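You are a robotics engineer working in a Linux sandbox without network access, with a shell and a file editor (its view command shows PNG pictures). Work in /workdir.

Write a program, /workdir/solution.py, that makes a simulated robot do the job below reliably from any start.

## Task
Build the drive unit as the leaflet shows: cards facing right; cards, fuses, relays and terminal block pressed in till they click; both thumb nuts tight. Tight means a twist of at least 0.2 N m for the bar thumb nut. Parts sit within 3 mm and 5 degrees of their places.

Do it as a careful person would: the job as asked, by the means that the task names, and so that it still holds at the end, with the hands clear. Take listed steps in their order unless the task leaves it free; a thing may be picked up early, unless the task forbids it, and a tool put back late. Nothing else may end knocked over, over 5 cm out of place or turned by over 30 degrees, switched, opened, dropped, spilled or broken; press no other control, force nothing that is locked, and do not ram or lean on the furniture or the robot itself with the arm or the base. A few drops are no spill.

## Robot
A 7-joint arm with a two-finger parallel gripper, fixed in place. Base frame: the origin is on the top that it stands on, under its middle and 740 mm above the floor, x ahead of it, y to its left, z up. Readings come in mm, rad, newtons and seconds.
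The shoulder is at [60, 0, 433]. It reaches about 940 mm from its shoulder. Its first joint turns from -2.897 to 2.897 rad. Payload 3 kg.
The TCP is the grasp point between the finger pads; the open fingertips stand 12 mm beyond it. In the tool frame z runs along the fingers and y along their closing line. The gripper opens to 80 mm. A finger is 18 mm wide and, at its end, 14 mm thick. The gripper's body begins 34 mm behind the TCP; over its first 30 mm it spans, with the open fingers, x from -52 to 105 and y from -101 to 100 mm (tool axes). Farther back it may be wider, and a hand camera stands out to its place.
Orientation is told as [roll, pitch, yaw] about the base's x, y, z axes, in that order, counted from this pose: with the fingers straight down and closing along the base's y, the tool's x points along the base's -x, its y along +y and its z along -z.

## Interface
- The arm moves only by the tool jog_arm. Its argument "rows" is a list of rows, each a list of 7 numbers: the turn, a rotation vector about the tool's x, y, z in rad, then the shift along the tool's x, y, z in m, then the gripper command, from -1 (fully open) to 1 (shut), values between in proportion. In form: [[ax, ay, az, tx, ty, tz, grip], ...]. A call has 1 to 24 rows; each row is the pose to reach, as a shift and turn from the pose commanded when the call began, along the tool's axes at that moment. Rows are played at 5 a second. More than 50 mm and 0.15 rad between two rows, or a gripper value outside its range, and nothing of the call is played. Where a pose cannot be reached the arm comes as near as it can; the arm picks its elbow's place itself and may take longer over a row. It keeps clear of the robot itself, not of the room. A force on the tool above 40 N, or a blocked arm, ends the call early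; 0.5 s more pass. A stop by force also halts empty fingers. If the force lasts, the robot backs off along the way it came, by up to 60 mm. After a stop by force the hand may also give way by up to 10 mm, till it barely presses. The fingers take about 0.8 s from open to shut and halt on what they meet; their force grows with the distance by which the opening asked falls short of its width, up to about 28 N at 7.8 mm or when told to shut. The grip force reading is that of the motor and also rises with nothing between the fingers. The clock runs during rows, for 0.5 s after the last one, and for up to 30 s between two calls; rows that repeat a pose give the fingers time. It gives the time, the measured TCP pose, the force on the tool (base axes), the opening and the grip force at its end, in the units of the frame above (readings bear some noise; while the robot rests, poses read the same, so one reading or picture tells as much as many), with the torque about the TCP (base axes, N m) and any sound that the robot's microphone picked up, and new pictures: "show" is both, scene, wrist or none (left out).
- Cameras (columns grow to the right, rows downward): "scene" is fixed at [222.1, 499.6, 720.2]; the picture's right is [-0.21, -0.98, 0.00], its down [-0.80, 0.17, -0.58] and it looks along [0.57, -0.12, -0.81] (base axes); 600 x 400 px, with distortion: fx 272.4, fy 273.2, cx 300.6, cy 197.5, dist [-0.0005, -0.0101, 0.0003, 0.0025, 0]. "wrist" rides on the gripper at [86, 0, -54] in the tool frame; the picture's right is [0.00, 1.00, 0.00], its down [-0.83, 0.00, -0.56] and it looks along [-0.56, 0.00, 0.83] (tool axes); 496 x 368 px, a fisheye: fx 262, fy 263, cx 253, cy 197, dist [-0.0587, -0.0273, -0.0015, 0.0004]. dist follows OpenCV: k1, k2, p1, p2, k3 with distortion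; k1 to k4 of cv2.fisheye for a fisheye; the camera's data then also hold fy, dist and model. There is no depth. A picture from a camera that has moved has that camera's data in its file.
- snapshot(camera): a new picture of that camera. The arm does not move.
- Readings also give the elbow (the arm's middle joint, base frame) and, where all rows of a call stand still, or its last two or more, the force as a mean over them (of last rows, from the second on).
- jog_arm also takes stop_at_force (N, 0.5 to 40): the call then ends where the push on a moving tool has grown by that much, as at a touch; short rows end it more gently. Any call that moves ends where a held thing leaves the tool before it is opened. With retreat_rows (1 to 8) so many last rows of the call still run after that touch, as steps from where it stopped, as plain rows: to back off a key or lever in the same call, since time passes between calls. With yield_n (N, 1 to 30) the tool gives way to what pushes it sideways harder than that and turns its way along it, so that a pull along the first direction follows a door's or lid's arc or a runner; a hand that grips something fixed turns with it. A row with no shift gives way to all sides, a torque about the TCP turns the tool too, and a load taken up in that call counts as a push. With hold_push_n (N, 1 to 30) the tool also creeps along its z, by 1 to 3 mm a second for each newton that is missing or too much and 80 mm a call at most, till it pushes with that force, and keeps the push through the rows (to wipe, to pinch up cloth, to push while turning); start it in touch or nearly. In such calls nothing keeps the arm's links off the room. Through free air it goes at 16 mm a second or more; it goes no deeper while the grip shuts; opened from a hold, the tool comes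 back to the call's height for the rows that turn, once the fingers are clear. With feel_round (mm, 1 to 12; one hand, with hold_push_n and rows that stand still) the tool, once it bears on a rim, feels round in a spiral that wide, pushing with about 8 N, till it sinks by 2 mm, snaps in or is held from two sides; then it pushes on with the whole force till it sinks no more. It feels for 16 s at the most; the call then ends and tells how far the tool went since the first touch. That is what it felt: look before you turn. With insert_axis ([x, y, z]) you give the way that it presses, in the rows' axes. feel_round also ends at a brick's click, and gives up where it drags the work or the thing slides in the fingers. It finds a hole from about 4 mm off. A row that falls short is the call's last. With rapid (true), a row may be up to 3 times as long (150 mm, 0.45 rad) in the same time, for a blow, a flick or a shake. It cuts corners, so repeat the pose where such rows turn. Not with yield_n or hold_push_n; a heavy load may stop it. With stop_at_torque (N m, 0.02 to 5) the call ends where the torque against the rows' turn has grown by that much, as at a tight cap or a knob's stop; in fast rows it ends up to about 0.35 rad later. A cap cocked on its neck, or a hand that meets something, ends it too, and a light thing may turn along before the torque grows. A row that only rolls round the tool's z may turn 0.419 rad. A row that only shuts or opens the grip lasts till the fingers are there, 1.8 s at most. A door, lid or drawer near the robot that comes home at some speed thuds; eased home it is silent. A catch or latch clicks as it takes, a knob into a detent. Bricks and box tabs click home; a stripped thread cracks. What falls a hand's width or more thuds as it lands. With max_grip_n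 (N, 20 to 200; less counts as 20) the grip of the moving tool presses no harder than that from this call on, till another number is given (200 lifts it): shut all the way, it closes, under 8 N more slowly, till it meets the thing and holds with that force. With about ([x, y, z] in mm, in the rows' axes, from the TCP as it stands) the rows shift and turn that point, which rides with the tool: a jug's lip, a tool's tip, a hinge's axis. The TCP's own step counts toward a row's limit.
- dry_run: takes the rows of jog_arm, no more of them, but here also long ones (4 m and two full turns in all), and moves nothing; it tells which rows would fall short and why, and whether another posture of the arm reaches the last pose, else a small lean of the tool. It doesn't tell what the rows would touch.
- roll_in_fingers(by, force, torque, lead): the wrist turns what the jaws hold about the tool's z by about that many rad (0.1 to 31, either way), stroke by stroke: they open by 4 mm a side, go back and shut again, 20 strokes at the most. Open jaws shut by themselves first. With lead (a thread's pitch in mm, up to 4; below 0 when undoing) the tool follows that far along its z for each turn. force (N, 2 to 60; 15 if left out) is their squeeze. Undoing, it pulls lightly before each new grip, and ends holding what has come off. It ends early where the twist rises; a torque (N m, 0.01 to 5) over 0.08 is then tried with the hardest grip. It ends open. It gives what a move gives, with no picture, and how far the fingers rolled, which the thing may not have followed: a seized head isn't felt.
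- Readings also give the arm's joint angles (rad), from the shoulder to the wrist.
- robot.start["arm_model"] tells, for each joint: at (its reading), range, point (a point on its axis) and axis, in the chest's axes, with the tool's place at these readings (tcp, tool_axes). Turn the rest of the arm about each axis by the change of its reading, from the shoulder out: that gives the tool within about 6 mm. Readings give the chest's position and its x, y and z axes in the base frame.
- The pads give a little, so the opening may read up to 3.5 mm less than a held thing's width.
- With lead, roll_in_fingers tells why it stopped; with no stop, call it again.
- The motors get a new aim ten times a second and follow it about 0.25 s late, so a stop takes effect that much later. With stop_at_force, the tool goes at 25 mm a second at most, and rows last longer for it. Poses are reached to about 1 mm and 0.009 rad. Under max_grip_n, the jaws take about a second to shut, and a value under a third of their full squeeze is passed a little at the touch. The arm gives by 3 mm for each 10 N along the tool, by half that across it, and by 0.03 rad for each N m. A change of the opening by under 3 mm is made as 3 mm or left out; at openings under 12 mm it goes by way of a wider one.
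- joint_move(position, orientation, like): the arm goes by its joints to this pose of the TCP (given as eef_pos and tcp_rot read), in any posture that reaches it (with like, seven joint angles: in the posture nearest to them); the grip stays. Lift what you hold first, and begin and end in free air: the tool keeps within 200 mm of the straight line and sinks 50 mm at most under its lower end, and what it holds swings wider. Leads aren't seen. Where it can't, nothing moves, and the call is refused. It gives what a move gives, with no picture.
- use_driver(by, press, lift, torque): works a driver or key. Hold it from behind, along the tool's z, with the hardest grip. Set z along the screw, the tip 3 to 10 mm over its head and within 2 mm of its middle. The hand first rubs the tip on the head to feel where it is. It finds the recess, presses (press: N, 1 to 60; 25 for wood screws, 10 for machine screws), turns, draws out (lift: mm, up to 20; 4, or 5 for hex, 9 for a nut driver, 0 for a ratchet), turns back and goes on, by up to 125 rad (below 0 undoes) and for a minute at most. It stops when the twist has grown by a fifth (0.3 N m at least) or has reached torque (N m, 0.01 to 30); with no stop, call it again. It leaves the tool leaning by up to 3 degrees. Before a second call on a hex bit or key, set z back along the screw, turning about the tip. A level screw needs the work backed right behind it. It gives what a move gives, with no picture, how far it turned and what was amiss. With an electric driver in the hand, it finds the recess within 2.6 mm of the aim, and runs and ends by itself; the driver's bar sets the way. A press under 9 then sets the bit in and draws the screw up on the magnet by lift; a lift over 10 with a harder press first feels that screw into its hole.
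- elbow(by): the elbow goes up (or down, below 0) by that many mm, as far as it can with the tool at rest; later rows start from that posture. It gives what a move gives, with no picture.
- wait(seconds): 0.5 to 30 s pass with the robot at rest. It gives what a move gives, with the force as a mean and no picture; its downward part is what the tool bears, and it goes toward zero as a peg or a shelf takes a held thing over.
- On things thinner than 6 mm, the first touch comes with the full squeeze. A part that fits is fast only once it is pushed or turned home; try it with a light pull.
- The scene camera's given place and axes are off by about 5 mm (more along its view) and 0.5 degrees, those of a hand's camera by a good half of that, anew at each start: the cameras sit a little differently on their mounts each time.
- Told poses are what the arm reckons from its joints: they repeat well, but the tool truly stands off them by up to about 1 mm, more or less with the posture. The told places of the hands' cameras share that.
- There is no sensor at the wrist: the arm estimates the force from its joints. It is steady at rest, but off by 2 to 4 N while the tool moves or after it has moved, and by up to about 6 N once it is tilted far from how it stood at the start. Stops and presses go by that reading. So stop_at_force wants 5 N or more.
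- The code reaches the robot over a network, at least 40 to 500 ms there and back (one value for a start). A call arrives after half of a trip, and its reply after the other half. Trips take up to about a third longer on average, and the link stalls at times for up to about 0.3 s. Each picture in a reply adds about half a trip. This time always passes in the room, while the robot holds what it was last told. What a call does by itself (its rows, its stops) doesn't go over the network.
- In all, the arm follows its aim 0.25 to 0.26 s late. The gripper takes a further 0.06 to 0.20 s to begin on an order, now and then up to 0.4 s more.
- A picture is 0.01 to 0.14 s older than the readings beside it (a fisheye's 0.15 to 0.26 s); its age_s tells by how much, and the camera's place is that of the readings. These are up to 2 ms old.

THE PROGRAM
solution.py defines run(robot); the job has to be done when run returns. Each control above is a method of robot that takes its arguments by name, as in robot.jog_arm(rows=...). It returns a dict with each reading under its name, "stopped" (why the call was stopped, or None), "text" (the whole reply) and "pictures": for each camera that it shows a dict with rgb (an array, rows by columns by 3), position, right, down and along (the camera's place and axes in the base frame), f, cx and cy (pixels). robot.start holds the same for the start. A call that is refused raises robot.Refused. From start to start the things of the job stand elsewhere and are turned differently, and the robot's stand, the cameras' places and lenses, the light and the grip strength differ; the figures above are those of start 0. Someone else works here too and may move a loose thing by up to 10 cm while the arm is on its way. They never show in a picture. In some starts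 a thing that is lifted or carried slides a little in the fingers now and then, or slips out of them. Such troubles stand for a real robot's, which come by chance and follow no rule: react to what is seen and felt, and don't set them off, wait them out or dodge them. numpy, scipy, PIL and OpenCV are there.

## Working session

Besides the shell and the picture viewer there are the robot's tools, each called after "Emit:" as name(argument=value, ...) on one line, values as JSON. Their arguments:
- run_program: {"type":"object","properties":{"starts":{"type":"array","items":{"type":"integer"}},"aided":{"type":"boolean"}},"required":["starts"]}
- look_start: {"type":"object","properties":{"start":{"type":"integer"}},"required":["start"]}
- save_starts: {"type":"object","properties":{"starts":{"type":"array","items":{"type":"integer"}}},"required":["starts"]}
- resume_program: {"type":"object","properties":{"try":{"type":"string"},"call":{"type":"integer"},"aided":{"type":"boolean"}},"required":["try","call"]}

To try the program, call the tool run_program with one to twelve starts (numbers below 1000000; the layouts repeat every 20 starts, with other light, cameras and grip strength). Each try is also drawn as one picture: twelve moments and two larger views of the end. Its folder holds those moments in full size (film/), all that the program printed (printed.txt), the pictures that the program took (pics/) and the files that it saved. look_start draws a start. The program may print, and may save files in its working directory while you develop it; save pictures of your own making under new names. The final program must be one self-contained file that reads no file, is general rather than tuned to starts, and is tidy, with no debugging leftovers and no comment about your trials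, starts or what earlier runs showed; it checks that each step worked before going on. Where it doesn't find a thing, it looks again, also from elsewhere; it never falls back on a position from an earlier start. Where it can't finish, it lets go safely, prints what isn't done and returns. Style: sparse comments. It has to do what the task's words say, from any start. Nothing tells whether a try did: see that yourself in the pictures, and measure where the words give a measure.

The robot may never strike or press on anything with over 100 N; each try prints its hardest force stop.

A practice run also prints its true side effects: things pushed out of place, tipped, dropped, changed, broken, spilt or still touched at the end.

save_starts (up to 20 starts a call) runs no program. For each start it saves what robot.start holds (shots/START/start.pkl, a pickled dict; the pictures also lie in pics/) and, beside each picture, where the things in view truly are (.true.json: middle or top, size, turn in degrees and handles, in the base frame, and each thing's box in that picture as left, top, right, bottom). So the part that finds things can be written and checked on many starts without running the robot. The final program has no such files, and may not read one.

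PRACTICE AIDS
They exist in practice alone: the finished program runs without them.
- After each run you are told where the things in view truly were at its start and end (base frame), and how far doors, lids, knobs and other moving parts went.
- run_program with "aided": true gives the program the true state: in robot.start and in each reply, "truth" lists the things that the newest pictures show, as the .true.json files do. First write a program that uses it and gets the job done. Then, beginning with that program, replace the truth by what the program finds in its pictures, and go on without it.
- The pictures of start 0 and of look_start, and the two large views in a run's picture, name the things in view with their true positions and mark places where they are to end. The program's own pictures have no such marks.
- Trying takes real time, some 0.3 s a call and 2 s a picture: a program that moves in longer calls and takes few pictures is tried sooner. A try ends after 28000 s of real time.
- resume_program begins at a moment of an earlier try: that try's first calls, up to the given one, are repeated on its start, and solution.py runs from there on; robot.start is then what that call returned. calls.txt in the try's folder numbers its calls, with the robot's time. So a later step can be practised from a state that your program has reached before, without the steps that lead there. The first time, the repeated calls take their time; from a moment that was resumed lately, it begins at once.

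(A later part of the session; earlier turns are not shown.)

```bash
cd /workdir/dev; cat job.py
```

```text
# ---------------------------------------------------------------- the job

SHIFTED = (2, 2, 1, .004, .004, .015)
STANCES = Rotation.from_rotvec([(0, 0, 0), (90, 0, 0), (-90, 0, 0), (0, 90, 0), (0, -90, 0), (180, 0, 0)], True).as_matrix()
NUDGES = [(0, 0), (.9, 0), (-.9, 0), (0, 0), (0, .9), (0, -.9), (0, 0), (1.6, 0), (-1.6, 0)]


class Job:
    def __init__(self, robot):
        self.arm = Arm(robot)
        self.lenses = {camera: Lens(picture) for camera, picture in robot.start['pictures'].items()}
        self.mount = np.eye(4)
        self.board = Thing('kit board', board_solids(), None, at())
        self.chassis = Thing('chassis', chassis_solids(), self.board, at())
        self.leaflet = Thing('leaflet', BEHIND_BOARD, self.board, at())
        self.parts = [Part(kind, self.board, home, seat) for kind, home, seat in LEAFLET]
        self.things = [self.board, self.chassis, *self.parts]
        self.grasp = self.grip_doubt = None

    def others(self, thing):
        return [other for other in self.things if other is not thing]

    def relief(self, without=None):
        return Relief(self.board, self.others(without) + [self.leaflet])

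    def route(self, relief, start, goal, part=None, grasp=None):
        points = hand_points(round(self.arm.width))[::5]
        if part:
            points = np.vstack([points, apply(inv(grasp.pose), part.hull)])
        return relief.route(start, goal, points)

    def go(self, goal):
        held = next((part for part in self.parts if part.carrier is self.arm), None)
        self.arm.follow(self.route(self.relief(held), self.arm.pose, goal, held, self.grasp))

    # ------------------------------------------------------------ looking

    def look(self):
        picture = self.arm.stay(show='wrist')['pictures']['wrist']
        return View(picture, self.lenses['wrist'], self.mount, Thing('hand', hand_mask(self.arm.width), None, self.arm.pose))

    def confirm(self, part, view):
        """Refines a part's pose; False, with all as it was, if the picture does not show it there."""
        doubts = [Doubt(part, part.spread), Doubt(self.board, SHIFTED), Doubt(self.chassis, SHIFTED)]
        fit(view, self.things, doubts[:1], (4,))
        fit(view, self.things, doubts, (2, 1))
        outline = support(view, self.others(part), part)[0]
        near = np.linalg.norm(doubts[0].shift[:3]) < 2.5
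        if outline > .48 or near and outline > 0 and Evidence(view, self.others(part)).likeness(part) > .35:
            return True
        for doubt in doubts:
            doubt.thing.local = doubt.expected
        return False

    def find_kit(self):
        cloud = surface(self.things, ('board', 'deck', 'yellow'))
        evidence = [Evidence(View(self.arm.reply['pictures']['scene'], self.lenses['scene']), [])]
        self.arm.shift((0, 0, max(340 - self.arm.pose[2, 3], 0)))
        for bearing in (None, 0, .8, -.8, 1.6, -1.6):
            if bearing is None:
                guess, _ = search(evidence, cloud, scatter((350, 0, 0), 600, 30000), (50, 50, 0, 0, 0, .3))
                bearing = np.arctan2(guess[1, 3], guess[0, 3])
            self.arm.follow([at(yaw=bearing) @ at(420, 0, 340) @ DOWN])
            view = self.look()
            evidence.append(Evidence(view, []))
            self.board.pose, _ = search(evidence, cloud, scatter((350, 0, 0), 600, 30000), (50, 50, 0, 0, 0, .3))
            fit(view, self.things, [Doubt(self.board, (20, 20, 2, .005, .005, .1))], (4, 4, 2))
            gain, shown = evidence[-1].weigh(self.board.pose[None], *surface([self.board, self.chassis]))
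            if gain[0] > .3 * shown[0] > 15:
                return
        raise Trouble('the kit was not found')

    def calibrate(self):
        """Finds how the wrist camera sits on the hand from views of the chassis from several sides."""
        sightings = []
        for x, y, yaw in ((0, -60, 90), (60, -10, 0), (0, 40, -90), (-100, 0, 0)):
            with contextlib.suppress(Trouble):
                self.go(self.chassis.pose @ at(x, y, 170, np.radians(yaw)) @ DOWN)
                view = self.look()
                self.chassis.local = at()
                H = fit(view, self.things, [Doubt(self.chassis, (8, 8, 5, .02, .02, .05))], (4, 2, 1))
                sightings.append((view.camera, self.chassis.pose, H))
        if len(sightings) < 3:
            raise Trouble('the chassis could not be looked at')
        level = self.board.pose
        level = at(*level[:2, 3], 0, np.arctan2(level[1, 0], level[0, 0]))
        H = np.diag(np.array([3, 3, 3, .005, .005, .005, 20, 20, .3, .001, .001, .1]) ** -2)
        g = np.zeros(12)
        for camera, pose, information in sightings:
            J = np.c_[-adjoint(inv(pose) @ camera), np.eye(6)]
            weight = inv(inv(information) + np.diag(np.square([.3, .3, .3, .001, .001, .001])))
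            H, g = H + J.T @ weight @ J, g + J.T @ weight @ twist_of(inv(level) @ pose)
        mount, chassis = np.linalg.solve(H, g).reshape(2, 6)
        self.mount = moved(mount)
        self.board.pose, self.chassis.local = level @ moved(chassis), at()

    def hunt(self, part):
        """Finds a part that is not where it was expected, looking from several places."""
        relief, centre = self.relief(part), apply(part.pose, part.middle)
        evidence, sighted = [], False
        for x, y in ((-20, 0), (-20, -40), (-70, 30), (40, 0), (-20, 70), (-120, -40)):
            with contextlib.suppress(Trouble):
                spot = apply(inv(self.board.pose), centre)[:2] + (x, y)
                self.go(self.board.pose @ at(*np.clip(spot, (-260, -200), (270, 110)), 150 if sighted else 230) @ DOWN)
                view = self.look()
                fit(view, self.others(part), [Doubt(self.board, SHIFTED), Doubt(self.chassis, SHIFTED)], (2,))
                evidence.append(Evidence(view, self.others(part)).spots(np.linalg.norm(np.ptp(part.hull, axis=0))))
                rough, quality = sweep(evidence, relief, part, centre, 170, STANCES)
                print('   hunt', quality, twist_of(inv(self.board.pose) @ rough))
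                if quality > .2:
                    centre = apply(rough, part.middle)
                    if sighted and self.make_out(part, centre, evidence, relief):
                        return
                sighted = quality > .2
        raise Trouble('it was not found')

    def make_out(self, part, centre, evidence, relief):
        """Settles which way up a sighted part lies; False if no way matches the pictures."""
        home, trials = self.board.pose @ part.home, []
        starts = [sweep(evidence, relief, part, centre, 15, [stance])[0] for stance in STANCES]
        for rank, start in enumerate([home] + starts):
            if np.linalg.norm(apply(start, part.middle) - centre) < 35:
                part.pose = start
                gap = apply(part.local, part.hull)[:, 2].min() - FLOOR
                part.leaning = rank > 0 and (part.kind.rest == 'holder' or min(abs(gap), abs(gap + FLOOR)) > 1)
                fit(evidence[-1].view, self.things, [Doubt(part, part.spread)], (2, 1))
                trials.append((part.pose, part.leaning, evidence[-1].likeness(part), .03 * max(2 - rank, 0)))
        poses, leaning, colours, odds = zip(*trials)
        outlines = np.mean([support(e.view, self.others(part), part, poses) for e in evidence[-2:]], 0)
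        best = np.argmax(outlines + .05 * np.array(colours) + odds)
        part.pose, part.leaning = poses[best], leaning[best]
        if part.local[0, 0] < 0 and part.local[2, 2] > .9 and part.kind.rest != 'holder':
            part.local = part.local @ at(yaw=np.pi)
        part.lost = outlines[best] + .2 * colours[best] < .2
        print('   hunted', outlines, np.array(colours), twist_of(part.local))
        return not part.lost

    # ------------------------------------------------------------ taking

    def choose_grasp(self, part, origin, target, upright=False):
        """The easiest grasp that can take the part at the origin and leave it at the target, or None."""
        relief, options = self.relief(part), []
        for grasp in grasps(part.kind):
            ends = origin @ grasp.pose, target @ grasp.pose
            if max(end[2, 2] for end in ends) < -.5 and not (upright and grasp.pose[2, 2] > -.999):
                room = min(relief.room(ends[0], grasp.width + 10), relief.room(ends[1], grasp.width + 6))
                if room > 0:
                    options.append((grasp, grasp.cost + 6 / room, [raised(end, z) for end in ends for z in (0, 55)]))
        if not options:
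            return None
        margins = self.arm.postures([pose for *_, poses in options for pose in poses])[1].reshape(-1, 4).min(1)
        costs = [cost + 12 * max(.3 - margin, 0) for (_, cost, _), margin in zip(options, margins)]
        for k in [k for k in np.argsort(costs) if margins[k] > 0][:20]:
            grasp, _, (source, _, goal, _) = options[k]
            self.arm.jaws(grasp.width + 10)
            carry = self.route(relief, source, goal, part, grasp)
            if self.arm.postures(carry)[1].min() > .02 and self.arm.can_follow(
                    self.route(relief, self.arm.pose, source)[::2] + [source] + carry):
                return grasp
        return None

    def pick(self, part, grasp):
        planned = part.pose
        for height in (60, 22):
            goal = raised(part.pose @ grasp.pose, height)
            self.go(goal) if height > 30 else self.arm.gently(goal)
            part.lost = not self.confirm(part, self.look())
            if part.lost or part.distance(planned) > 8:
                raise Trouble('it is not where it was')
        goal = part.pose @ grasp.pose
        self.arm.settle(raised(goal, 22), 1.8)
        self.arm.gently(raised(goal, .3))
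        self.arm.settle(goal, .7)
        self.grasp = grasp
        self.arm.jaws(0)
        if not self.gripping():
            self.arm.jaws(grasp.width + 10)
            raise Trouble('the fingers did not close on it')
        part.hand_to(self.arm)
        part.local = moved(twist_of(part.local @ grasp.pose) * (1, 0, 1, 0, 1, 0)) @ inv(grasp.pose)
        self.expect_in_hand(part, part.leaning)
        self.arm.gently(raised(self.arm.pose, 20), 20)

    def gripping(self):
        return abs(self.arm.width + 1 - self.grasp.width) < 3

    def expect_in_hand(self, part, upset):
        along, slide = (1, 1.5) if upset else (1, .3) if part.kind is FUSE else (.3, .6)
        swing = .08 if upset else .04 if part.kind.rest == 'holder' else .01
        self.grip_doubt = Doubt(part, (along, 1.2, slide, .01, swing, .012), self.arm.pose)

    def notice_slide(self, part, view):
        slides = np.arange(-3, 16, 1.5)
        shares = support(view, self.others(part), part, [raised(part.pose, -slide) for slide in slides])
        slide = slides[np.argmax(shares + .04 * (slides == 0))]
        if slide:
            part.pose = raised(part.pose, -slide)
            self.expect_in_hand(part, True)

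    # ------------------------------------------------------------ placing

    def align(self, part, base, place, entry):
        """Brings the held part to just over its place, by what the camera sees of both."""
        feet = part.hull[part.hull[:, 2] < 1]

        def over(height):
            return base.pose @ place @ at(z=height) @ inv(part.local)

        self.go(over(entry + 50))
        self.arm.gently(over(entry + 14))
        for attempt in range(5):
            aimed = over(entry + 3)
            view = self.look()
            fit(view, self.things, [Doubt(base, SHIFTED), self.grip_doubt], (2,) if attempt else (4, 2))
            self.notice_slide(part, view)
            fit(view, self.things, [Doubt(base, SHIFTED), self.grip_doubt], (1,))
            held = apply(part.local, feet)
            self.arm.settle(over(entry + 3), .5 if attempt else 1.8, held)
            if attempt and abs(apply(over(entry + 3), held) - apply(aimed, held))[:, :2].max() < .8:
                return

    def lower(self, part, base, place, entry, catch=0):
        """Lowers the held part in short steps till it clicks or bears on something; returns the height left."""
        seat, rest = base.pose @ place, self.arm.push
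        for _ in range(70):
            height, load = (inv(seat) @ part.pose)[2, 3], self.arm.push - rest
            limit = 9 if not catch else 12 if self.arm.clicked or height > 9 else catch if height > 2.5 else 32
            if load > limit or height < -5:
                break
            step = 1.5 if load > 8 else 2 if height > entry - 3 else np.clip(height / 3, 2, 7)
            aim = self.arm.toward(seat @ at(z=height) @ inv(part.local)) if load < 5 else self.arm.pose
            self.arm.follow([frame(-step * seat[:3, 2]) @ aim])
        self.arm.shift(max(load - 2, 0) * .3 * seat[:3, 2])
        return height

    def let_go(self, part, base, place):
        part.carrier, part.local, part.leaning = base, place, False
        self.arm.jaws(self.grasp.width + 6)
        self.arm.gently(raised(self.arm.pose, 25), 15)

    def set_down(self, part, spot):
        self.align(part, self.board, spot, 14 if part.kind.rest == 'holder' else 4)
        if self.lower(part, self.board, spot, 14) > 4:
            self.expect_in_hand(part, True)
            raise Trouble('it did not go down')
        self.let_go(part, self.board, spot)

    def insert(self, part):
        kind = part.kind
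        sideways = (inv(part.local)[:3, :2] @ NUDGES[part.blocked % len(NUDGES)])[:2]
        place = part.seat @ at(*sideways)
        self.arm.clicked = False
        self.align(part, self.chassis, place, kind.entry)
        height = self.lower(part, self.chassis, place, kind.entry, kind.catch)
        if not self.arm.clicked and height > (2.5 if kind.catch else kind.entry - 3):
            part.blocked += 1
            self.expect_in_hand(part, True)
            raise Trouble('it did not go in')
        if kind is NUT:
            part.carrier, part.local = self.chassis, part.seat
            return self.run_down(42)
        self.let_go(part, self.chassis, part.seat)
        if not self.arm.clicked and (kind.catch or height > 2):
            self.press(part)

    def press(self, part):
        """Pushes a part that stands in its socket home with the shut fingers, and feels how deep it is."""
        relief, top = self.relief(part), part.pose @ at(z=part.hull[:, 2].max() + 12)
        poses = [top @ at(yaw=yaw) @ DOWN for yaw in np.arange(8) * np.pi / 4]
        margins = self.arm.postures(poses)[1]
        goal = poses[np.argmax([min(relief.room(pose, 0), 4) + 10 * min(margin, .2) for pose, margin in zip(poses, margins)])]
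        self.go(raised(goal, part.kind.entry + 25))
        self.arm.jaws(0)
        self.arm.settle(raised(goal, part.kind.entry + 6), 1)
        probe = Thing('top', part.solids, self.arm, inv(goal) @ part.pose)
        height = self.lower(probe, self.chassis, part.seat, part.kind.entry, max(part.kind.catch, 15))
        if not self.arm.clicked and abs(height) > 2:
            part.local, part.leaning = part.seat @ at(z=max(height, 0)), True
            part.hand_to(self.board)
            part.blocked += 1
            raise Trouble('it did not go home')
        self.arm.gently(raised(self.arm.pose, 25), 15)

    def run_down(self, angle):
        """Spins a nut down its stud; ends with the open hand unwound above it."""
        for _ in range(4):
            reply = self.arm.call('roll_in_fingers', by=min(angle, 31), force=25, torque=.25, lead=1)
            angle -= reply['fingers rolled']
            if reply['stopped'] or angle < 1:
                break
        self.arm.opening = self.arm.width
        self.arm.shift((0, 0, 22))
        self.arm.roll(-1 - self.arm.reply['joint angles'][6])

    def tighten(self, nut):
        """Turns the nut on with the hardest grip and measures the twist that it takes."""
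        arm = self.arm
        for _ in range(4):
            idle = np.mean([arm.roll(.07) for _ in range(4)])
            fit(self.look(), self.things, [Doubt(self.chassis, SHIFTED), Doubt(nut, (.5, .5, 3, .005, .005, .01))], (4, 2, 1))
            goal = at(*nut.pose[:3, 3], unfolded(arm.pose)[6]) @ at(z=18.5) @ DOWN
            arm.settle(raised(goal, 22), 1.8)
            arm.gently(goal)
            arm.settle(goal, .7)
            arm.jaws(0)
            twists = []
            while len(twists) < 12 and max(twists, default=0) < .5:
                twists.append(arm.roll(.07) - idle)
            print('   twists', idle, np.round(twists, 2), nut.local[:3, 3] - nut.seat[:3, 3])
            if max(twists) > .27:
                return self.let_go(nut, self.chassis, nut.seat)
            self.run_down(12)
        raise Trouble('it did not come tight')

    def free_spots(self, part):
        """Places on the board to put a part down, those in easiest reach first."""
        spots = [peer.home for peer in self.parts if peer.kind.rest == part.kind.rest]
        if part.kind.rest == 'floor':
            spots = [at(x, y, FLOOR) for x in range(195, 330, 40) for y in range(-60, 70, 40)]
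        loose = [other for other in self.parts if other is not part and other.carrier is self.board]
        spots = [spot for spot in spots if all(np.linalg.norm((other.local - spot)[:2, 3]) > 45 for other in loose)]
        return sorted(spots, key=lambda spot: abs(np.linalg.norm((self.board.pose @ spot)[:2, 3]) - 550))

    def fetch(self, part):
        """Gets the part into the hand in a grasp that suits its seat, setting it down on the way if need be."""
        seat, upright = self.chassis.pose @ part.seat, part.kind is NUT
        grasp = self.choose_grasp(part, part.pose, seat, upright)
        for spot in [] if grasp else self.free_spots(part):
            if self.choose_grasp(part, self.board.pose @ spot, seat, upright):
                first = self.choose_grasp(part, part.pose, self.board.pose @ spot)
                if first:
                    self.pick(part, first)
                    self.set_down(part, spot)
                    grasp = self.choose_grasp(part, part.pose, seat, upright)
                    break
        if not grasp:
            raise Trouble('no grasp was found')
        self.pick(part, grasp)

    def put_back(self, part):
        for spot in self.free_spots(part):
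            goal = self.board.pose @ spot @ inv(part.local)
            if self.relief(part).room(goal, self.grasp.width + 6) > 0 and self.arm.postures([goal])[1][0] > 0:
                return self.set_down(part, spot)

    def recover(self, part):
        """Gets the hand clear after trouble, with the part if it is still held."""
        self.arm.stay()
        if part.carrier is self.arm and not self.gripping():
            part.hand_to(self.board)
            part.lost = True
        if part.carrier is not self.arm and self.arm.opening == 0:
            self.arm.jaws(self.arm.width + 8)
        self.arm.gently(raised(self.arm.pose, np.clip(170 - self.arm.pose[2, 3], 0, 50)), 20)

    def install(self, part):
        for _ in range(12):
            try:
                if part.carrier is self.arm and part.blocked and part.blocked % 3 == 0:
                    self.put_back(part)
                if part.lost:
                    self.hunt(part)
                if part.carrier is self.board:
                    self.fetch(part)
                if part.carrier is self.arm:
                    self.insert(part)
                elif part.kind is not NUT:
                    self.press(part)
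                if part.kind is NUT:
                    self.tighten(part)
                return
            except Trouble as trouble:
                print(f'{part.name}: {trouble}; trying again')
                with contextlib.suppress(Trouble):
                    self.recover(part)
        raise Trouble(f'the {part.name} could not be fitted')

    def withdraw(self):
        self.go(self.chassis.pose @ at(0, -20, 190) @ DOWN)
        self.arm.straighten()

    def give_up(self):
        for part in self.parts:
            for _ in range(3):
                if part.carrier is self.arm:
                    with contextlib.suppress(Trouble):
                        self.put_back(part)
                    with contextlib.suppress(Trouble):
                        self.recover(part)


def run(robot):
    job = Job(robot)
    left = list(job.parts)
    try:
        job.find_kit()
        job.calibrate()
        while left:
            job.install(left[0])
            left.pop(0)
            job.withdraw()
        print('The drive unit is built.')
    except Trouble as trouble:
        job.give_up()
        print(f'Stopped, as {trouble}. Not fitted: {", ".join(part.name for part in left) or "nothing"}.')
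```

```bash
cd /workdir/dev; cat core.py model.py
```

```text
import contextlib
import functools
import itertools
from dataclasses import dataclass

import cv2
import numpy as np
from scipy import sparse
from scipy.linalg import block_diag
from scipy.sparse.linalg import splu
from scipy.spatial.transform import Rotation


# ---------------------------------------------------------------- geometry (mm, rad)

def frame(p=(0, 0, 0), turn=(0, 0, 0)):
    T = np.eye(4)
    T[:3, :3] = Rotation.from_rotvec(turn).as_matrix()
    T[:3, 3] = p
    return T


def at(x=0, y=0, z=0, yaw=0):
    return frame((x, y, z), (0, 0, yaw))


def moved(twist):
    return frame(twist[:3], twist[3:])


def twist_of(T):
    return np.r_[T[:3, 3], Rotation.from_matrix(T[:3, :3]).as_rotvec()]


def apply(T, P):
    return np.asarray(P) @ T[:3, :3].T + T[:3, 3]


def adjoint(T):
    """Carries a twist in the frame T over to the frame that T is given in."""
    R = T[:3, :3]
    return np.block([[R, np.cross(np.eye(3), T[:3, 3]) @ R], [0 * R, R]])


def raised(T, dz):
    return at(z=dz) @ T


inv = np.linalg.inv
DOWN = frame(turn=(0, np.pi, 0))


class Solid:
    """A box, or a cylinder along `axis`, with holes through it."""

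    def __init__(self, x, y, z, paint=None, holes=(), axis=None):
        self.lo, self.hi = np.array([x, y, z], np.float32).T
        self.axis, self.holes, self.paint = axis, holes, paint
        ticks = [np.linspace(a, b, 2 + int((b - a) / 25)) for a, b in zip(self.lo, self.hi)]
        self.hull = np.stack(np.meshgrid(*ticks), -1).reshape(-1, 3)

    def crossing(self, eye, ray):
        """Distances at which rays enter and leave, and the faces there."""
        spans = []
        for k in range(3) if self.axis is None else [self.axis]:
            a, b = (self.lo[k] - eye[k]) / ray[k], (self.hi[k] - eye[k]) / ray[k]
            spans.append((np.minimum(a, b), np.maximum(a, b)))
        if self.axis is not None:
            i, j = (k for k in range(3) if k != self.axis)
            off, radius = eye - (self.lo + self.hi) / 2, (self.hi[i] - self.lo[i]) / 2
            a, b = ray[i] ** 2 + ray[j] ** 2, off[i] * ray[i] + off[j] * ray[j]
            root = b * b - a * (off[i] ** 2 + off[j] ** 2 - radius ** 2)
            root = np.sign(root) * np.sqrt(abs(root))
            spans.append(((-b - root) / a, (root - b) / a))
        enter = functools.reduce(np.maximum, (s[0] for s in spans))
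        leave = functools.reduce(np.minimum, (s[1] for s in spans))
        face_in = sum((s[0] == enter) * np.int16(k) for k, s in enumerate(spans) if k)
        face_out = sum((s[1] == leave) * np.int16(k) for k, s in enumerate(spans) if k)
        return enter, leave, face_in, face_out

    def hit(self, eye, ray):
        enter, leave, face, _ = self.crossing(eye, ray)
        for hole in self.holes:
            start, end, _, wall = hole.crossing(eye, ray)
            inside = (start <= enter + .01) & (enter < end)
            enter, face = np.where(inside, end + .01, enter), np.where(inside, wall + 3, face)
        return np.where((enter < leave) & (enter > 0), enter, np.inf), face


def span(middle, size):
    return middle - size / 2, middle + size / 2


def block(x, y, sx, sy, z, paint=None, holes=()):
    return Solid(span(x, sx), span(y, sy), z, paint, holes)


def disc(x, y, diameter, z, paint=None, holes=()):
    return Solid(span(x, diameter), span(y, diameter), z, paint, holes, axis=2)


def pocket(x, y, sx, sy, wall, z, paint):
    return block(x, y, sx + 2 * wall, sy + 2 * wall, z, paint, [block(x, y, sx, sy, z)])


# ---------------------------------------------------------------- cameras

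class Lens:
    def __init__(self, picture):
        self.f = np.array([picture['f'], picture.get('fy', picture['f'])])
        self.c = np.array([picture['cx'], picture['cy']])
        self.k = np.r_[picture.get('dist', ()), np.zeros(5)]
        self.fisheye = picture.get('model') == 'fisheye'
        self.shape = picture['rgb'].shape[:2]

    def bend(self, angle):
        s, k = angle * angle, self.k
        return 1 + s * (k[0] + s * (k[1] + s * (k[2] + s * k[3])))

    def project(self, P):
        xy, z, k = P[..., :2], P[..., 2:], self.k
        r = np.linalg.norm(xy, axis=-1, keepdims=True) + 1e-9
        if self.fisheye:
            angle = np.arctan2(r, z)
            flat = xy / r * angle * self.bend(np.minimum(angle, 1.3))
        else:
            xy = xy / np.maximum(z, r / 2.5)
            s = (xy * xy).sum(-1, keepdims=True)
            flat = xy * (1 + s * (k[0] + s * (k[1] + s * k[4])) + 2 * xy @ k[[3, 2], None]) + s * k[[3, 2]]
        return flat * self.f + self.c

    def rays(self, uv):
        flat = (uv - self.c) / self.f
        r = np.linalg.norm(flat, axis=-1, keepdims=True) + 1e-9
        angle = r
        for _ in range(12):
            angle = r / self.bend(np.minimum(angle, 1.3))
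        return np.concatenate([flat / r * np.sin(angle), np.cos(angle)], -1)

    @functools.lru_cache(None)
    def grid(self, scale):
        """Four rays for each pixel of the picture shrunk by `scale`, on a turned grid."""
        v, u = np.mgrid[:self.shape[0] // scale * 2, :self.shape[1] // scale * 2]
        uv = np.stack([u + v % 2 / 2 - .25, v - u % 2 / 2 + .25], -1)
        rays = self.rays((uv + .5) * scale / 2 - .5)
        return np.ascontiguousarray(np.moveaxis(rays, -1, 0), np.float32)


def render(lens, bodies, scale, window):
    """Range and face number along each ray; bodies are (solids, pose in the camera's frame)."""
    rays = lens.grid(scale)[:, window[1] * 2:window[3] * 2, window[0] * 2:window[2] * 2]
    depth = np.full(rays.shape[1:], 1e4, np.float32)
    label = np.zeros(rays.shape[1:], np.int32)
    number = 0
    for solids, pose in bodies:
        eye, back = inv(pose)[:3, 3].astype(np.float32), pose[:3, :3].T.astype(np.float32)
        for solid in solids:
            number += 1
            uv = (lens.project(apply(pose, solid.hull)) / scale - window[:2]) * 2
            u0, v0 = np.maximum(uv.min(0) - 6, 0).astype(int)
            u1, v1 = np.minimum(uv.max(0) + 8, depth.shape[::-1]).astype(int)
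            if u1 <= u0 or v1 <= v0:
                continue
            part = np.s_[v0:v1, u0:u1]
            with np.errstate(all='ignore'):
                far, face = solid.hit(eye, np.tensordot(back, rays[:, v0:v1, u0:u1], 1))
            nearer = far < depth[part]
            np.copyto(depth[part], far, where=nearer)
            np.copyto(label[part], face + 8 * number, where=nearer)
    return depth, label, rays


class Match:
    """A window of a picture, explained by the faces of bodies.

    Each face takes whatever smooth colour fits best, so only the outlines count.
    """

    def __init__(self, lens, rgb, bodies, scale, window):
        self.lens, self.scale = lens, scale
        height, width = (n // scale for n in lens.shape)
        left, top = np.clip(window[:2] // scale, 0, (width - 4, height - 4)).astype(int)
        right, bottom = np.clip(window[2:] // scale, (left + 4, top + 4), (width, height)).astype(int)
        image = cv2.GaussianBlur(rgb.astype(np.float32), (0, 0), .55 * scale)
        image = cv2.resize(image[:height * scale, :width * scale], (width, height), interpolation=cv2.INTER_AREA)
        self.image = image[top:bottom, left:right]
        self.depth, self.label, self.rays = render(lens, bodies, scale, np.array([left, top, right, bottom]))
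        paints = [None] + [solid.paint for solids, _ in bodies for solid in solids]
        masked = np.array([paint == 'mask' for paint in paints])[self.label // 8] | (self.rays[2] < np.cos(1.02))
        self.masked = cv2.dilate(np.uint8(masked), np.ones((9, 9), np.uint8)) > 0

    def edges(self):
        """Rows of column, row, direction, the faces on both sides, the solid in front, and the point on it."""
        depth, label, found = self.depth, self.label, []
        for axis in (0, 1):
            v, u = np.nonzero(np.diff(label, axis=1 - axis))
            first, second = (v, u), (v + axis, u + 1 - axis)
            gap = depth[first] - depth[second]
            front = np.where(abs(gap) < 1.5 * self.scale, label[first] > label[second], gap < 0)
            v, u = np.where(front, first, second)
            found.append(np.c_[(first[1] + second[1]) / 4 - .25, (first[0] + second[0]) / 4 - .25,
                               np.full(len(v), axis), label[first], label[second], label[v, u] // 8 - 1,
                               (self.rays[:, v, u] * depth[v, u]).T][~self.masked[v, u]])
        return np.vstack(found)

    def basis(self, face, u, v):
        """Keys and weights of a face's colour: a constant plus a coarse bilinear field."""
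        u, v = np.maximum(u, 0) / 14, np.maximum(v, 0) / 14
        keys, weights = [face * 4096 + 4095], [np.ones(len(face))]
        for i, j in ((0, 0), (0, 1), (1, 0), (1, 1)):
            keys.append(face * 4096 + (u.astype(int) + i) * 64 + v.astype(int) + j)
            weights.append(abs(1 - i - u % 1) * abs(1 - j - v % 1))
        return np.array(keys), np.array(weights)

    def design(self, v, u):
        """The keys of the face colours that show in these pixels, and their shares in each pixel."""
        taps = np.arange(-4, 6)
        bell = np.exp(-(taps - .5) ** 2 / 8)
        bell = np.outer(bell, bell).ravel() / bell.sum() ** 2
        label = np.pad(self.label, 5, 'edge')
        seen = label.ravel()[((2 * v + 5) * label.shape[1] + 2 * u + 5)[:, None] + (taps[:, None] * label.shape[1] + taps).ravel()]
        cover = sparse.csr_matrix((np.tile(bell, len(v)), seen.ravel(), np.arange(len(v) + 1) * len(bell)))
        cover = (cover @ sparse.identity(cover.shape[1], format='csr')).tocoo()
        keys, weights = self.basis(cover.col.astype(int), u[cover.row], v[cover.row])
        keys, column = np.unique(keys, return_inverse=True)
        return keys, sparse.csr_matrix(((weights * cover.data).ravel(), (np.tile(cover.row, 5), column.ravel())))

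    @staticmethod
    def painter(keys, A, trust):
        """The least-squares map from pixel values to face colours."""
        At = A.T.multiply(trust).tocsr()
        ridge = sparse.diags(np.where(keys % 4096 == 4095, .01, .3))
        solver = splu((At @ A + ridge).tocsc(), 'MMD_AT_PLUS_A', 0, options={'SymmetricMode': True})
        return lambda values: solver.solve(At @ values)

    def misfit(self, v, u):
        """What stays unexplained in these pixels, on a scale that lifts the shadows."""
        keys, A = self.design(v, u)
        colours = np.sqrt(self.image[v, u].astype(float) + 10)
        colours -= colours.mean(0)
        return ((colours - A @ self.painter(keys, A, np.ones(len(v)))(colours)) ** 2).mean(1)

    def equations(self, motion):
        """Normal equations of a step that betters the match.

        motion(points, solid numbers) tells how points move with each unknown.
        """
        edges = self.edges()
        flow = motion(edges[:, 6:], edges[:, 5].astype(int))
        live = flow.any((1, 2))
        edges, flow = edges[live], flow[live]
        if len(edges) < 12:
            return np.zeros((flow.shape[2],) * 2), np.zeros(flow.shape[2])
        points, along = edges[:, 6:], edges[:, 2].astype(int)
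        slope = np.stack([self.lens.project(points + e * .01) - self.lens.project(points) for e in np.eye(3)], 2)
        flow = np.einsum('ni,nik->nk', slope[np.arange(len(edges)), along] / .01 / self.scale, flow)

        shape = self.image.shape[:2]
        eu, ev = np.rint(edges[:, :2]).astype(int).T
        near = np.zeros(shape, np.uint8)
        near[ev, eu] = 1
        near = cv2.dilate(near, cv2.getStructuringElement(cv2.MORPH_ELLIPSE, (7, 7))) & ~self.masked[::2, ::2]
        v, u = np.nonzero(near)
        keys, A = self.design(v, u)
        colours = self.image[v, u].astype(float)
        colours -= colours.mean(0)
        trust = np.ones(len(v))
        for _ in range(2):
            painter = self.painter(keys, A, trust)
            paint = painter(colours)
            misfit = colours - A @ paint
            local = np.zeros(shape, np.float32)
            local[v, u] = (misfit ** 2).mean(1)
            local = cv2.blur(local, (5, 5))[v, u] / cv2.blur(np.float32(near), (5, 5))[v, u]
            usual = np.median(local) + 4
            used, trust = trust, 2 * usual / (usual + local)

        def colour_of(side):
            wanted, weights = self.basis(side.astype(int), edges[:, 0], edges[:, 1])
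            found = np.minimum(np.searchsorted(keys, wanted), len(keys) - 1)
            return np.einsum('kn,knc->nc', weights * (keys[found] == wanted), paint[found])

        contrast = np.clip(colour_of(edges[:, 3]) - colour_of(edges[:, 4]), -255, 255)
        row = np.full(shape, -1)
        row[v, u] = np.arange(len(v))
        du, dv = (a.ravel() for a in np.mgrid[-2:3, -2:3])
        pu, pv = eu[:, None] + du, ev[:, None] + dv
        rows = np.pad(row, 3, constant_values=-1)[pv + 3, pu + 3]
        weight = np.exp(-((pu - edges[:, :1]) ** 2 + (pv - edges[:, 1:2]) ** 2) / 2) / (4 * np.pi) * (rows >= 0)
        spread = sparse.csc_matrix((weight.ravel(), np.maximum(rows, 0).ravel(), np.arange(len(edges) + 1) * 25),
                                   (len(v), len(edges)))
        H, g = 0, 0
        for channel in range(3):
            J = spread @ (flow * contrast[:, channel, None])
            J -= A @ painter(J)
            H = H + J.T @ (J * used[:, None])
            g = g + J.T @ (misfit[:, channel] * used)
        return H / usual / 60, g / usual / 60


def rigid(pose, points):
    """How points (camera frame) of a body move with the twist of the body in its own frame."""
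    R = pose[:3, :3]
    arm = points - pose[:3, 3]
    return np.concatenate([np.broadcast_to(R, (len(points), 3, 3)),
                           np.stack([np.cross(R[:, k], arm) for k in range(3)], 2)], 2)


# ---------------------------------------------------------------- the kit

FLOOR = 8.0
DECK = 18.6
SLOTS = [-105 + 27 * k for k in range(6)]
STUDS = [(-133, 18), (58, 18)]
HOLDERS = [(-315, 58), (-263, 58), (-315, -57), (-211, 58), (-263, -57), (-211, -57)]
SIDES = (-1, 1)


def board_solids():
    solids = [block(0, -12, 699, 299, (0, FLOOR), 'board')]
    solids += [block(x, -124, 8.8, 28.8, (FLOOR, 16), 'grey') for x in (-60, 60)]
    for x in (200, 265):
        solids += [block(x, -107, 43.6, 8, (FLOOR, 15.8), 'grey')]
        solids += [block(x + 16 * i, -107 + 6.35 * j, 4.9, 3.5, (FLOOR, 20.6), 'grey') for i in SIDES for j in SIDES]
    return solids + [block(x + 3.35 * i, y, 4.1, 52, (FLOOR, 21.7), 'grey') for x, y in HOLDERS for i in SIDES]


def chassis_solids():
    solids = [block(0, 0, 295.7, 155.5, (11.6, 15.6), 'steel'), block(0, 0, 287.8, 149.8, (15.6, DECK), 'deck')]
    solids += [block(-37.5, 18 + 39 * j, 159, 3.3, (DECK, 63.8), 'steel') for j in SIDES]
    ends = [-115.7] + [x + 1.25 * i for x in SLOTS for i in SIDES] + [40.7]
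    solids += [Solid(ends[k:k + 2], span(18 + 32.7 * j, 5.7), (DECK, 61.6), 'beige')
               for k in range(0, 14, 2) for j in SIDES]
    solids += [block(x + 2.9 * i, 18, 3.1, 52, (DECK, 25.8), 'black') for x in SLOTS for i in SIDES]
    for x, y in STUDS:
        solids += [disc(x, y, 12.1, (DECK, 92), 'steel'), disc(x, y, 5.4, (92, 110.5), 'steel')]
    solids += [pocket(x, -56, 23, 29.4, 2.7, (DECK, 25.4), 'black') for x in (12, 56)]
    solids += [pocket(110, -56, 38, 15.9, 2.7, (DECK, 27.6), 'green'),
               pocket(130, 30, 17.7, 52.7, 2.5, (DECK, 34.6), 'steel'),
               disc(92, 40, 39.3, (DECK, 32.2), 'beige', [disc(92, 40, 31.2, (DECK, 32.2))])]
    for x in (-105, -45):
        solids += [block(x, -56, 40.2, 8, (DECK, 23.4), 'black')]
        solids += [block(x + 21.35 * i, -56, 2.5, 8, (DECK, 28.6), 'black') for i in SIDES]
        solids += [block(x + 15 * i, -56 + 6.95 * j, 5.9, 2.9, (DECK, 28.9), 'brass') for i in SIDES for j in SIDES]
    return solids


def card_solids(face, handle, chips):
    return [block(0, 0, 2, 70, (0, 58), face), block(0, 0, 2.2, 44, (.2, 6), 'brass'), *chips,
            block(0, 0, 11.6, 39.8, (58, 71.7), handle)]


@dataclass(eq=False)
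class Kind:
    """A sort of part, standing on its origin.

    It is held at height `grip`, the fingertips `bite` beyond that, across one of `jaws` (yaw in degrees, width).
    `entry` is how far it travels from meeting its socket to being home; a catch on the way yields below `catch` N.
    """
    name: str
    solids: list
    grip: float
    bite: float
    jaws: list
    entry: float
    catch: float = 0
    rest: str = 'floor'
    rolls: tuple = (0,)
    round_about: int = None


ALL_ROUND = range(0, 180, 30)
FUSE = Kind('fuse', [Solid((-9.7, 9.7), (-4.9, 4.9), (.1, 9.9), 'beige', axis=0)]
            + [Solid(span(14.3 * i, 9.2), (-4.9, 4.9), (.1, 9.9), 'steel', axis=0) for i in SIDES],
            5, 3, [(0, 10)], 5, 15, 'cradle', (0, -8, 8, -14, 14), 0)
RELAY = Kind('relay', [block(0, 0, 21.7, 27.8, (0, 5.3), 'black'), block(0, 0, 21.3, 27.2, (5.3, 36), 'orange')],
             26, 8, [(90, 22), (0, 28)], 7, 20)
TERMINAL = Kind('terminal block', [block(0, 0, 35.7, 13.7, (0, 24), 'green')]
                + [disc(x, 0, 4.8, (24, 24.2), 'steel') for x in (-12, -4, 4, 12)],
                19, 7, [(0, 14), (90, 36)], 9, 12)
CAPACITOR = Kind('capacitor', [disc(0, 0, 29.7, (0, 46.8), 'blue'), disc(0, 0, 23.2, (46.8, 48.3), 'steel')],
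                 37, 8, [(yaw, 30) for yaw in ALL_ROUND], 14, round_about=2)
FAN = Kind('fan', [block(0, 0, 14.7, 49.7, (0, 49.6), 'black')], 39, 8, [(0, 50), (90, 15)], 16)
PROCESSOR = Kind('processor card', card_solids('blue', 'red', []), 69.5, 6.5, [(0, 40)], 43.5, 20, 'holder')
AXIS = Kind('axis card', card_solids('card', 'black', [Solid((1, 4.4), (-18.8, 18.8), (17.5, 45.7), 'steel')]
            + [Solid((4.4, 12.1), span(5.16 * k - 18.05, 1.5), (17.5, 45.7), 'steel') for k in range(8)]
            + [Solid((1, 2.8), span(25 * j, 5.8), (19, 36), 'black') for j in SIDES]), 69.5, 6.5, [(0, 40)], 43.5, 20, 'holder')
BAR = Kind('clamp bar', [block(0, 0, 212.7, 21.7, (0, 7.7), 'yellow', [disc(95.5 * i, 0, 7.3, (0, 7.7)) for i in SIDES])],
           4, 2.5, [(0, 22)], 19, 0, 'blocks', (0, -2, 2))
NUT = Kind('thumb nut', [disc(0, 0, 16.9, (0, 5.5), 'brass'), disc(0, 0, 25.3, (5.5, 15.7), 'brass', [disc(0, 0, 6.4, (5.5, 15.7))])],
           11, 4.5, [(yaw, 26) for yaw in ALL_ROUND], 11, round_about=2)

# The leaflet's order: what, where the kit board holds it, and where it goes on the chassis.
LEAFLET = [(FUSE, at(200, -107, 16), at(-105, -56, 23.6)),
           (FUSE, at(265, -107, 16), at(-45, -56, 23.6)),
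           (RELAY, at(195, -47, FLOOR), at(12, -56, DECK)),
           (RELAY, at(255, -47, FLOOR), at(56, -56, DECK)),
           (TERMINAL, at(215, 18, FLOOR), at(110, -56, DECK)),
           (CAPACITOR, at(205, 88, FLOOR), at(92, 40, DECK)),
           (FAN, at(280, 88, FLOOR), at(130, 30, DECK)),
           *[(AXIS if k else PROCESSOR, frame((*HOLDERS[k], FLOOR), (0, .04, 0)), at(SLOTS[k], 18, DECK))
             for k in range(6)],
           (BAR, at(0, -124, 16), at(-37.5, 18, 92)),
           (NUT, at(315, -47, FLOOR), at(*STUDS[0], 100)),
           (NUT, at(315, 18, FLOOR), at(*STUDS[1], 100))]


# The leaflet leans back on its stand somewhere behind the board.
BEHIND_BOARD = [Solid((-260, 260), (156 + z / 2, 420), (0, z + 10)) for z in range(0, 270, 10)]


# How far (mm, rad) a resting part may be from where it is thought to be.
ON_BOARD = (4, 4, .1, .002, .002, .12)
IN_HOLDER = (2, 4, .1, .02, .02, .04)
LEANING = (4, 4, 2, .1, .1, .12)


class Thing:
    """Solids that move as one; `local` is their pose on whatever carries them."""

    def __init__(self, name, solids, carrier, local):
        self.name, self.solids, self.carrier, self.local = name, solids, carrier, local
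        self.hull = np.vstack([solid.hull for solid in solids])

    @property
    def pose(self):
        return self.carrier.pose @ self.local if self.carrier else self.local

    @pose.setter
    def pose(self, pose):
        self.local = inv(self.carrier.pose) @ pose if self.carrier else pose

    def hand_to(self, carrier):
        self.carrier, self.local = carrier, inv(carrier.pose) @ self.pose

    def lineage(self):
        return [self] + (self.carrier.lineage() if isinstance(self.carrier, Thing) else [])

    def distance(self, pose):
        """How far any of its points is from where it would be at that pose."""
        return np.linalg.norm(apply(self.pose, self.hull) - apply(pose, self.hull), axis=1).max()


class Part(Thing):
    def __init__(self, kind, board, home, seat):
        super().__init__(kind.name, kind.solids, board, home)
        self.kind, self.home, self.seat = kind, home, seat
        self.lost = self.leaning = False
        self.blocked = 0
        self.middle = (self.hull.min(0) + self.hull.max(0)) / 2

    @property
    def spread(self):
        return LEANING if self.leaning else IN_HOLDER if self.kind.rest == 'holder' else ON_BOARD
```

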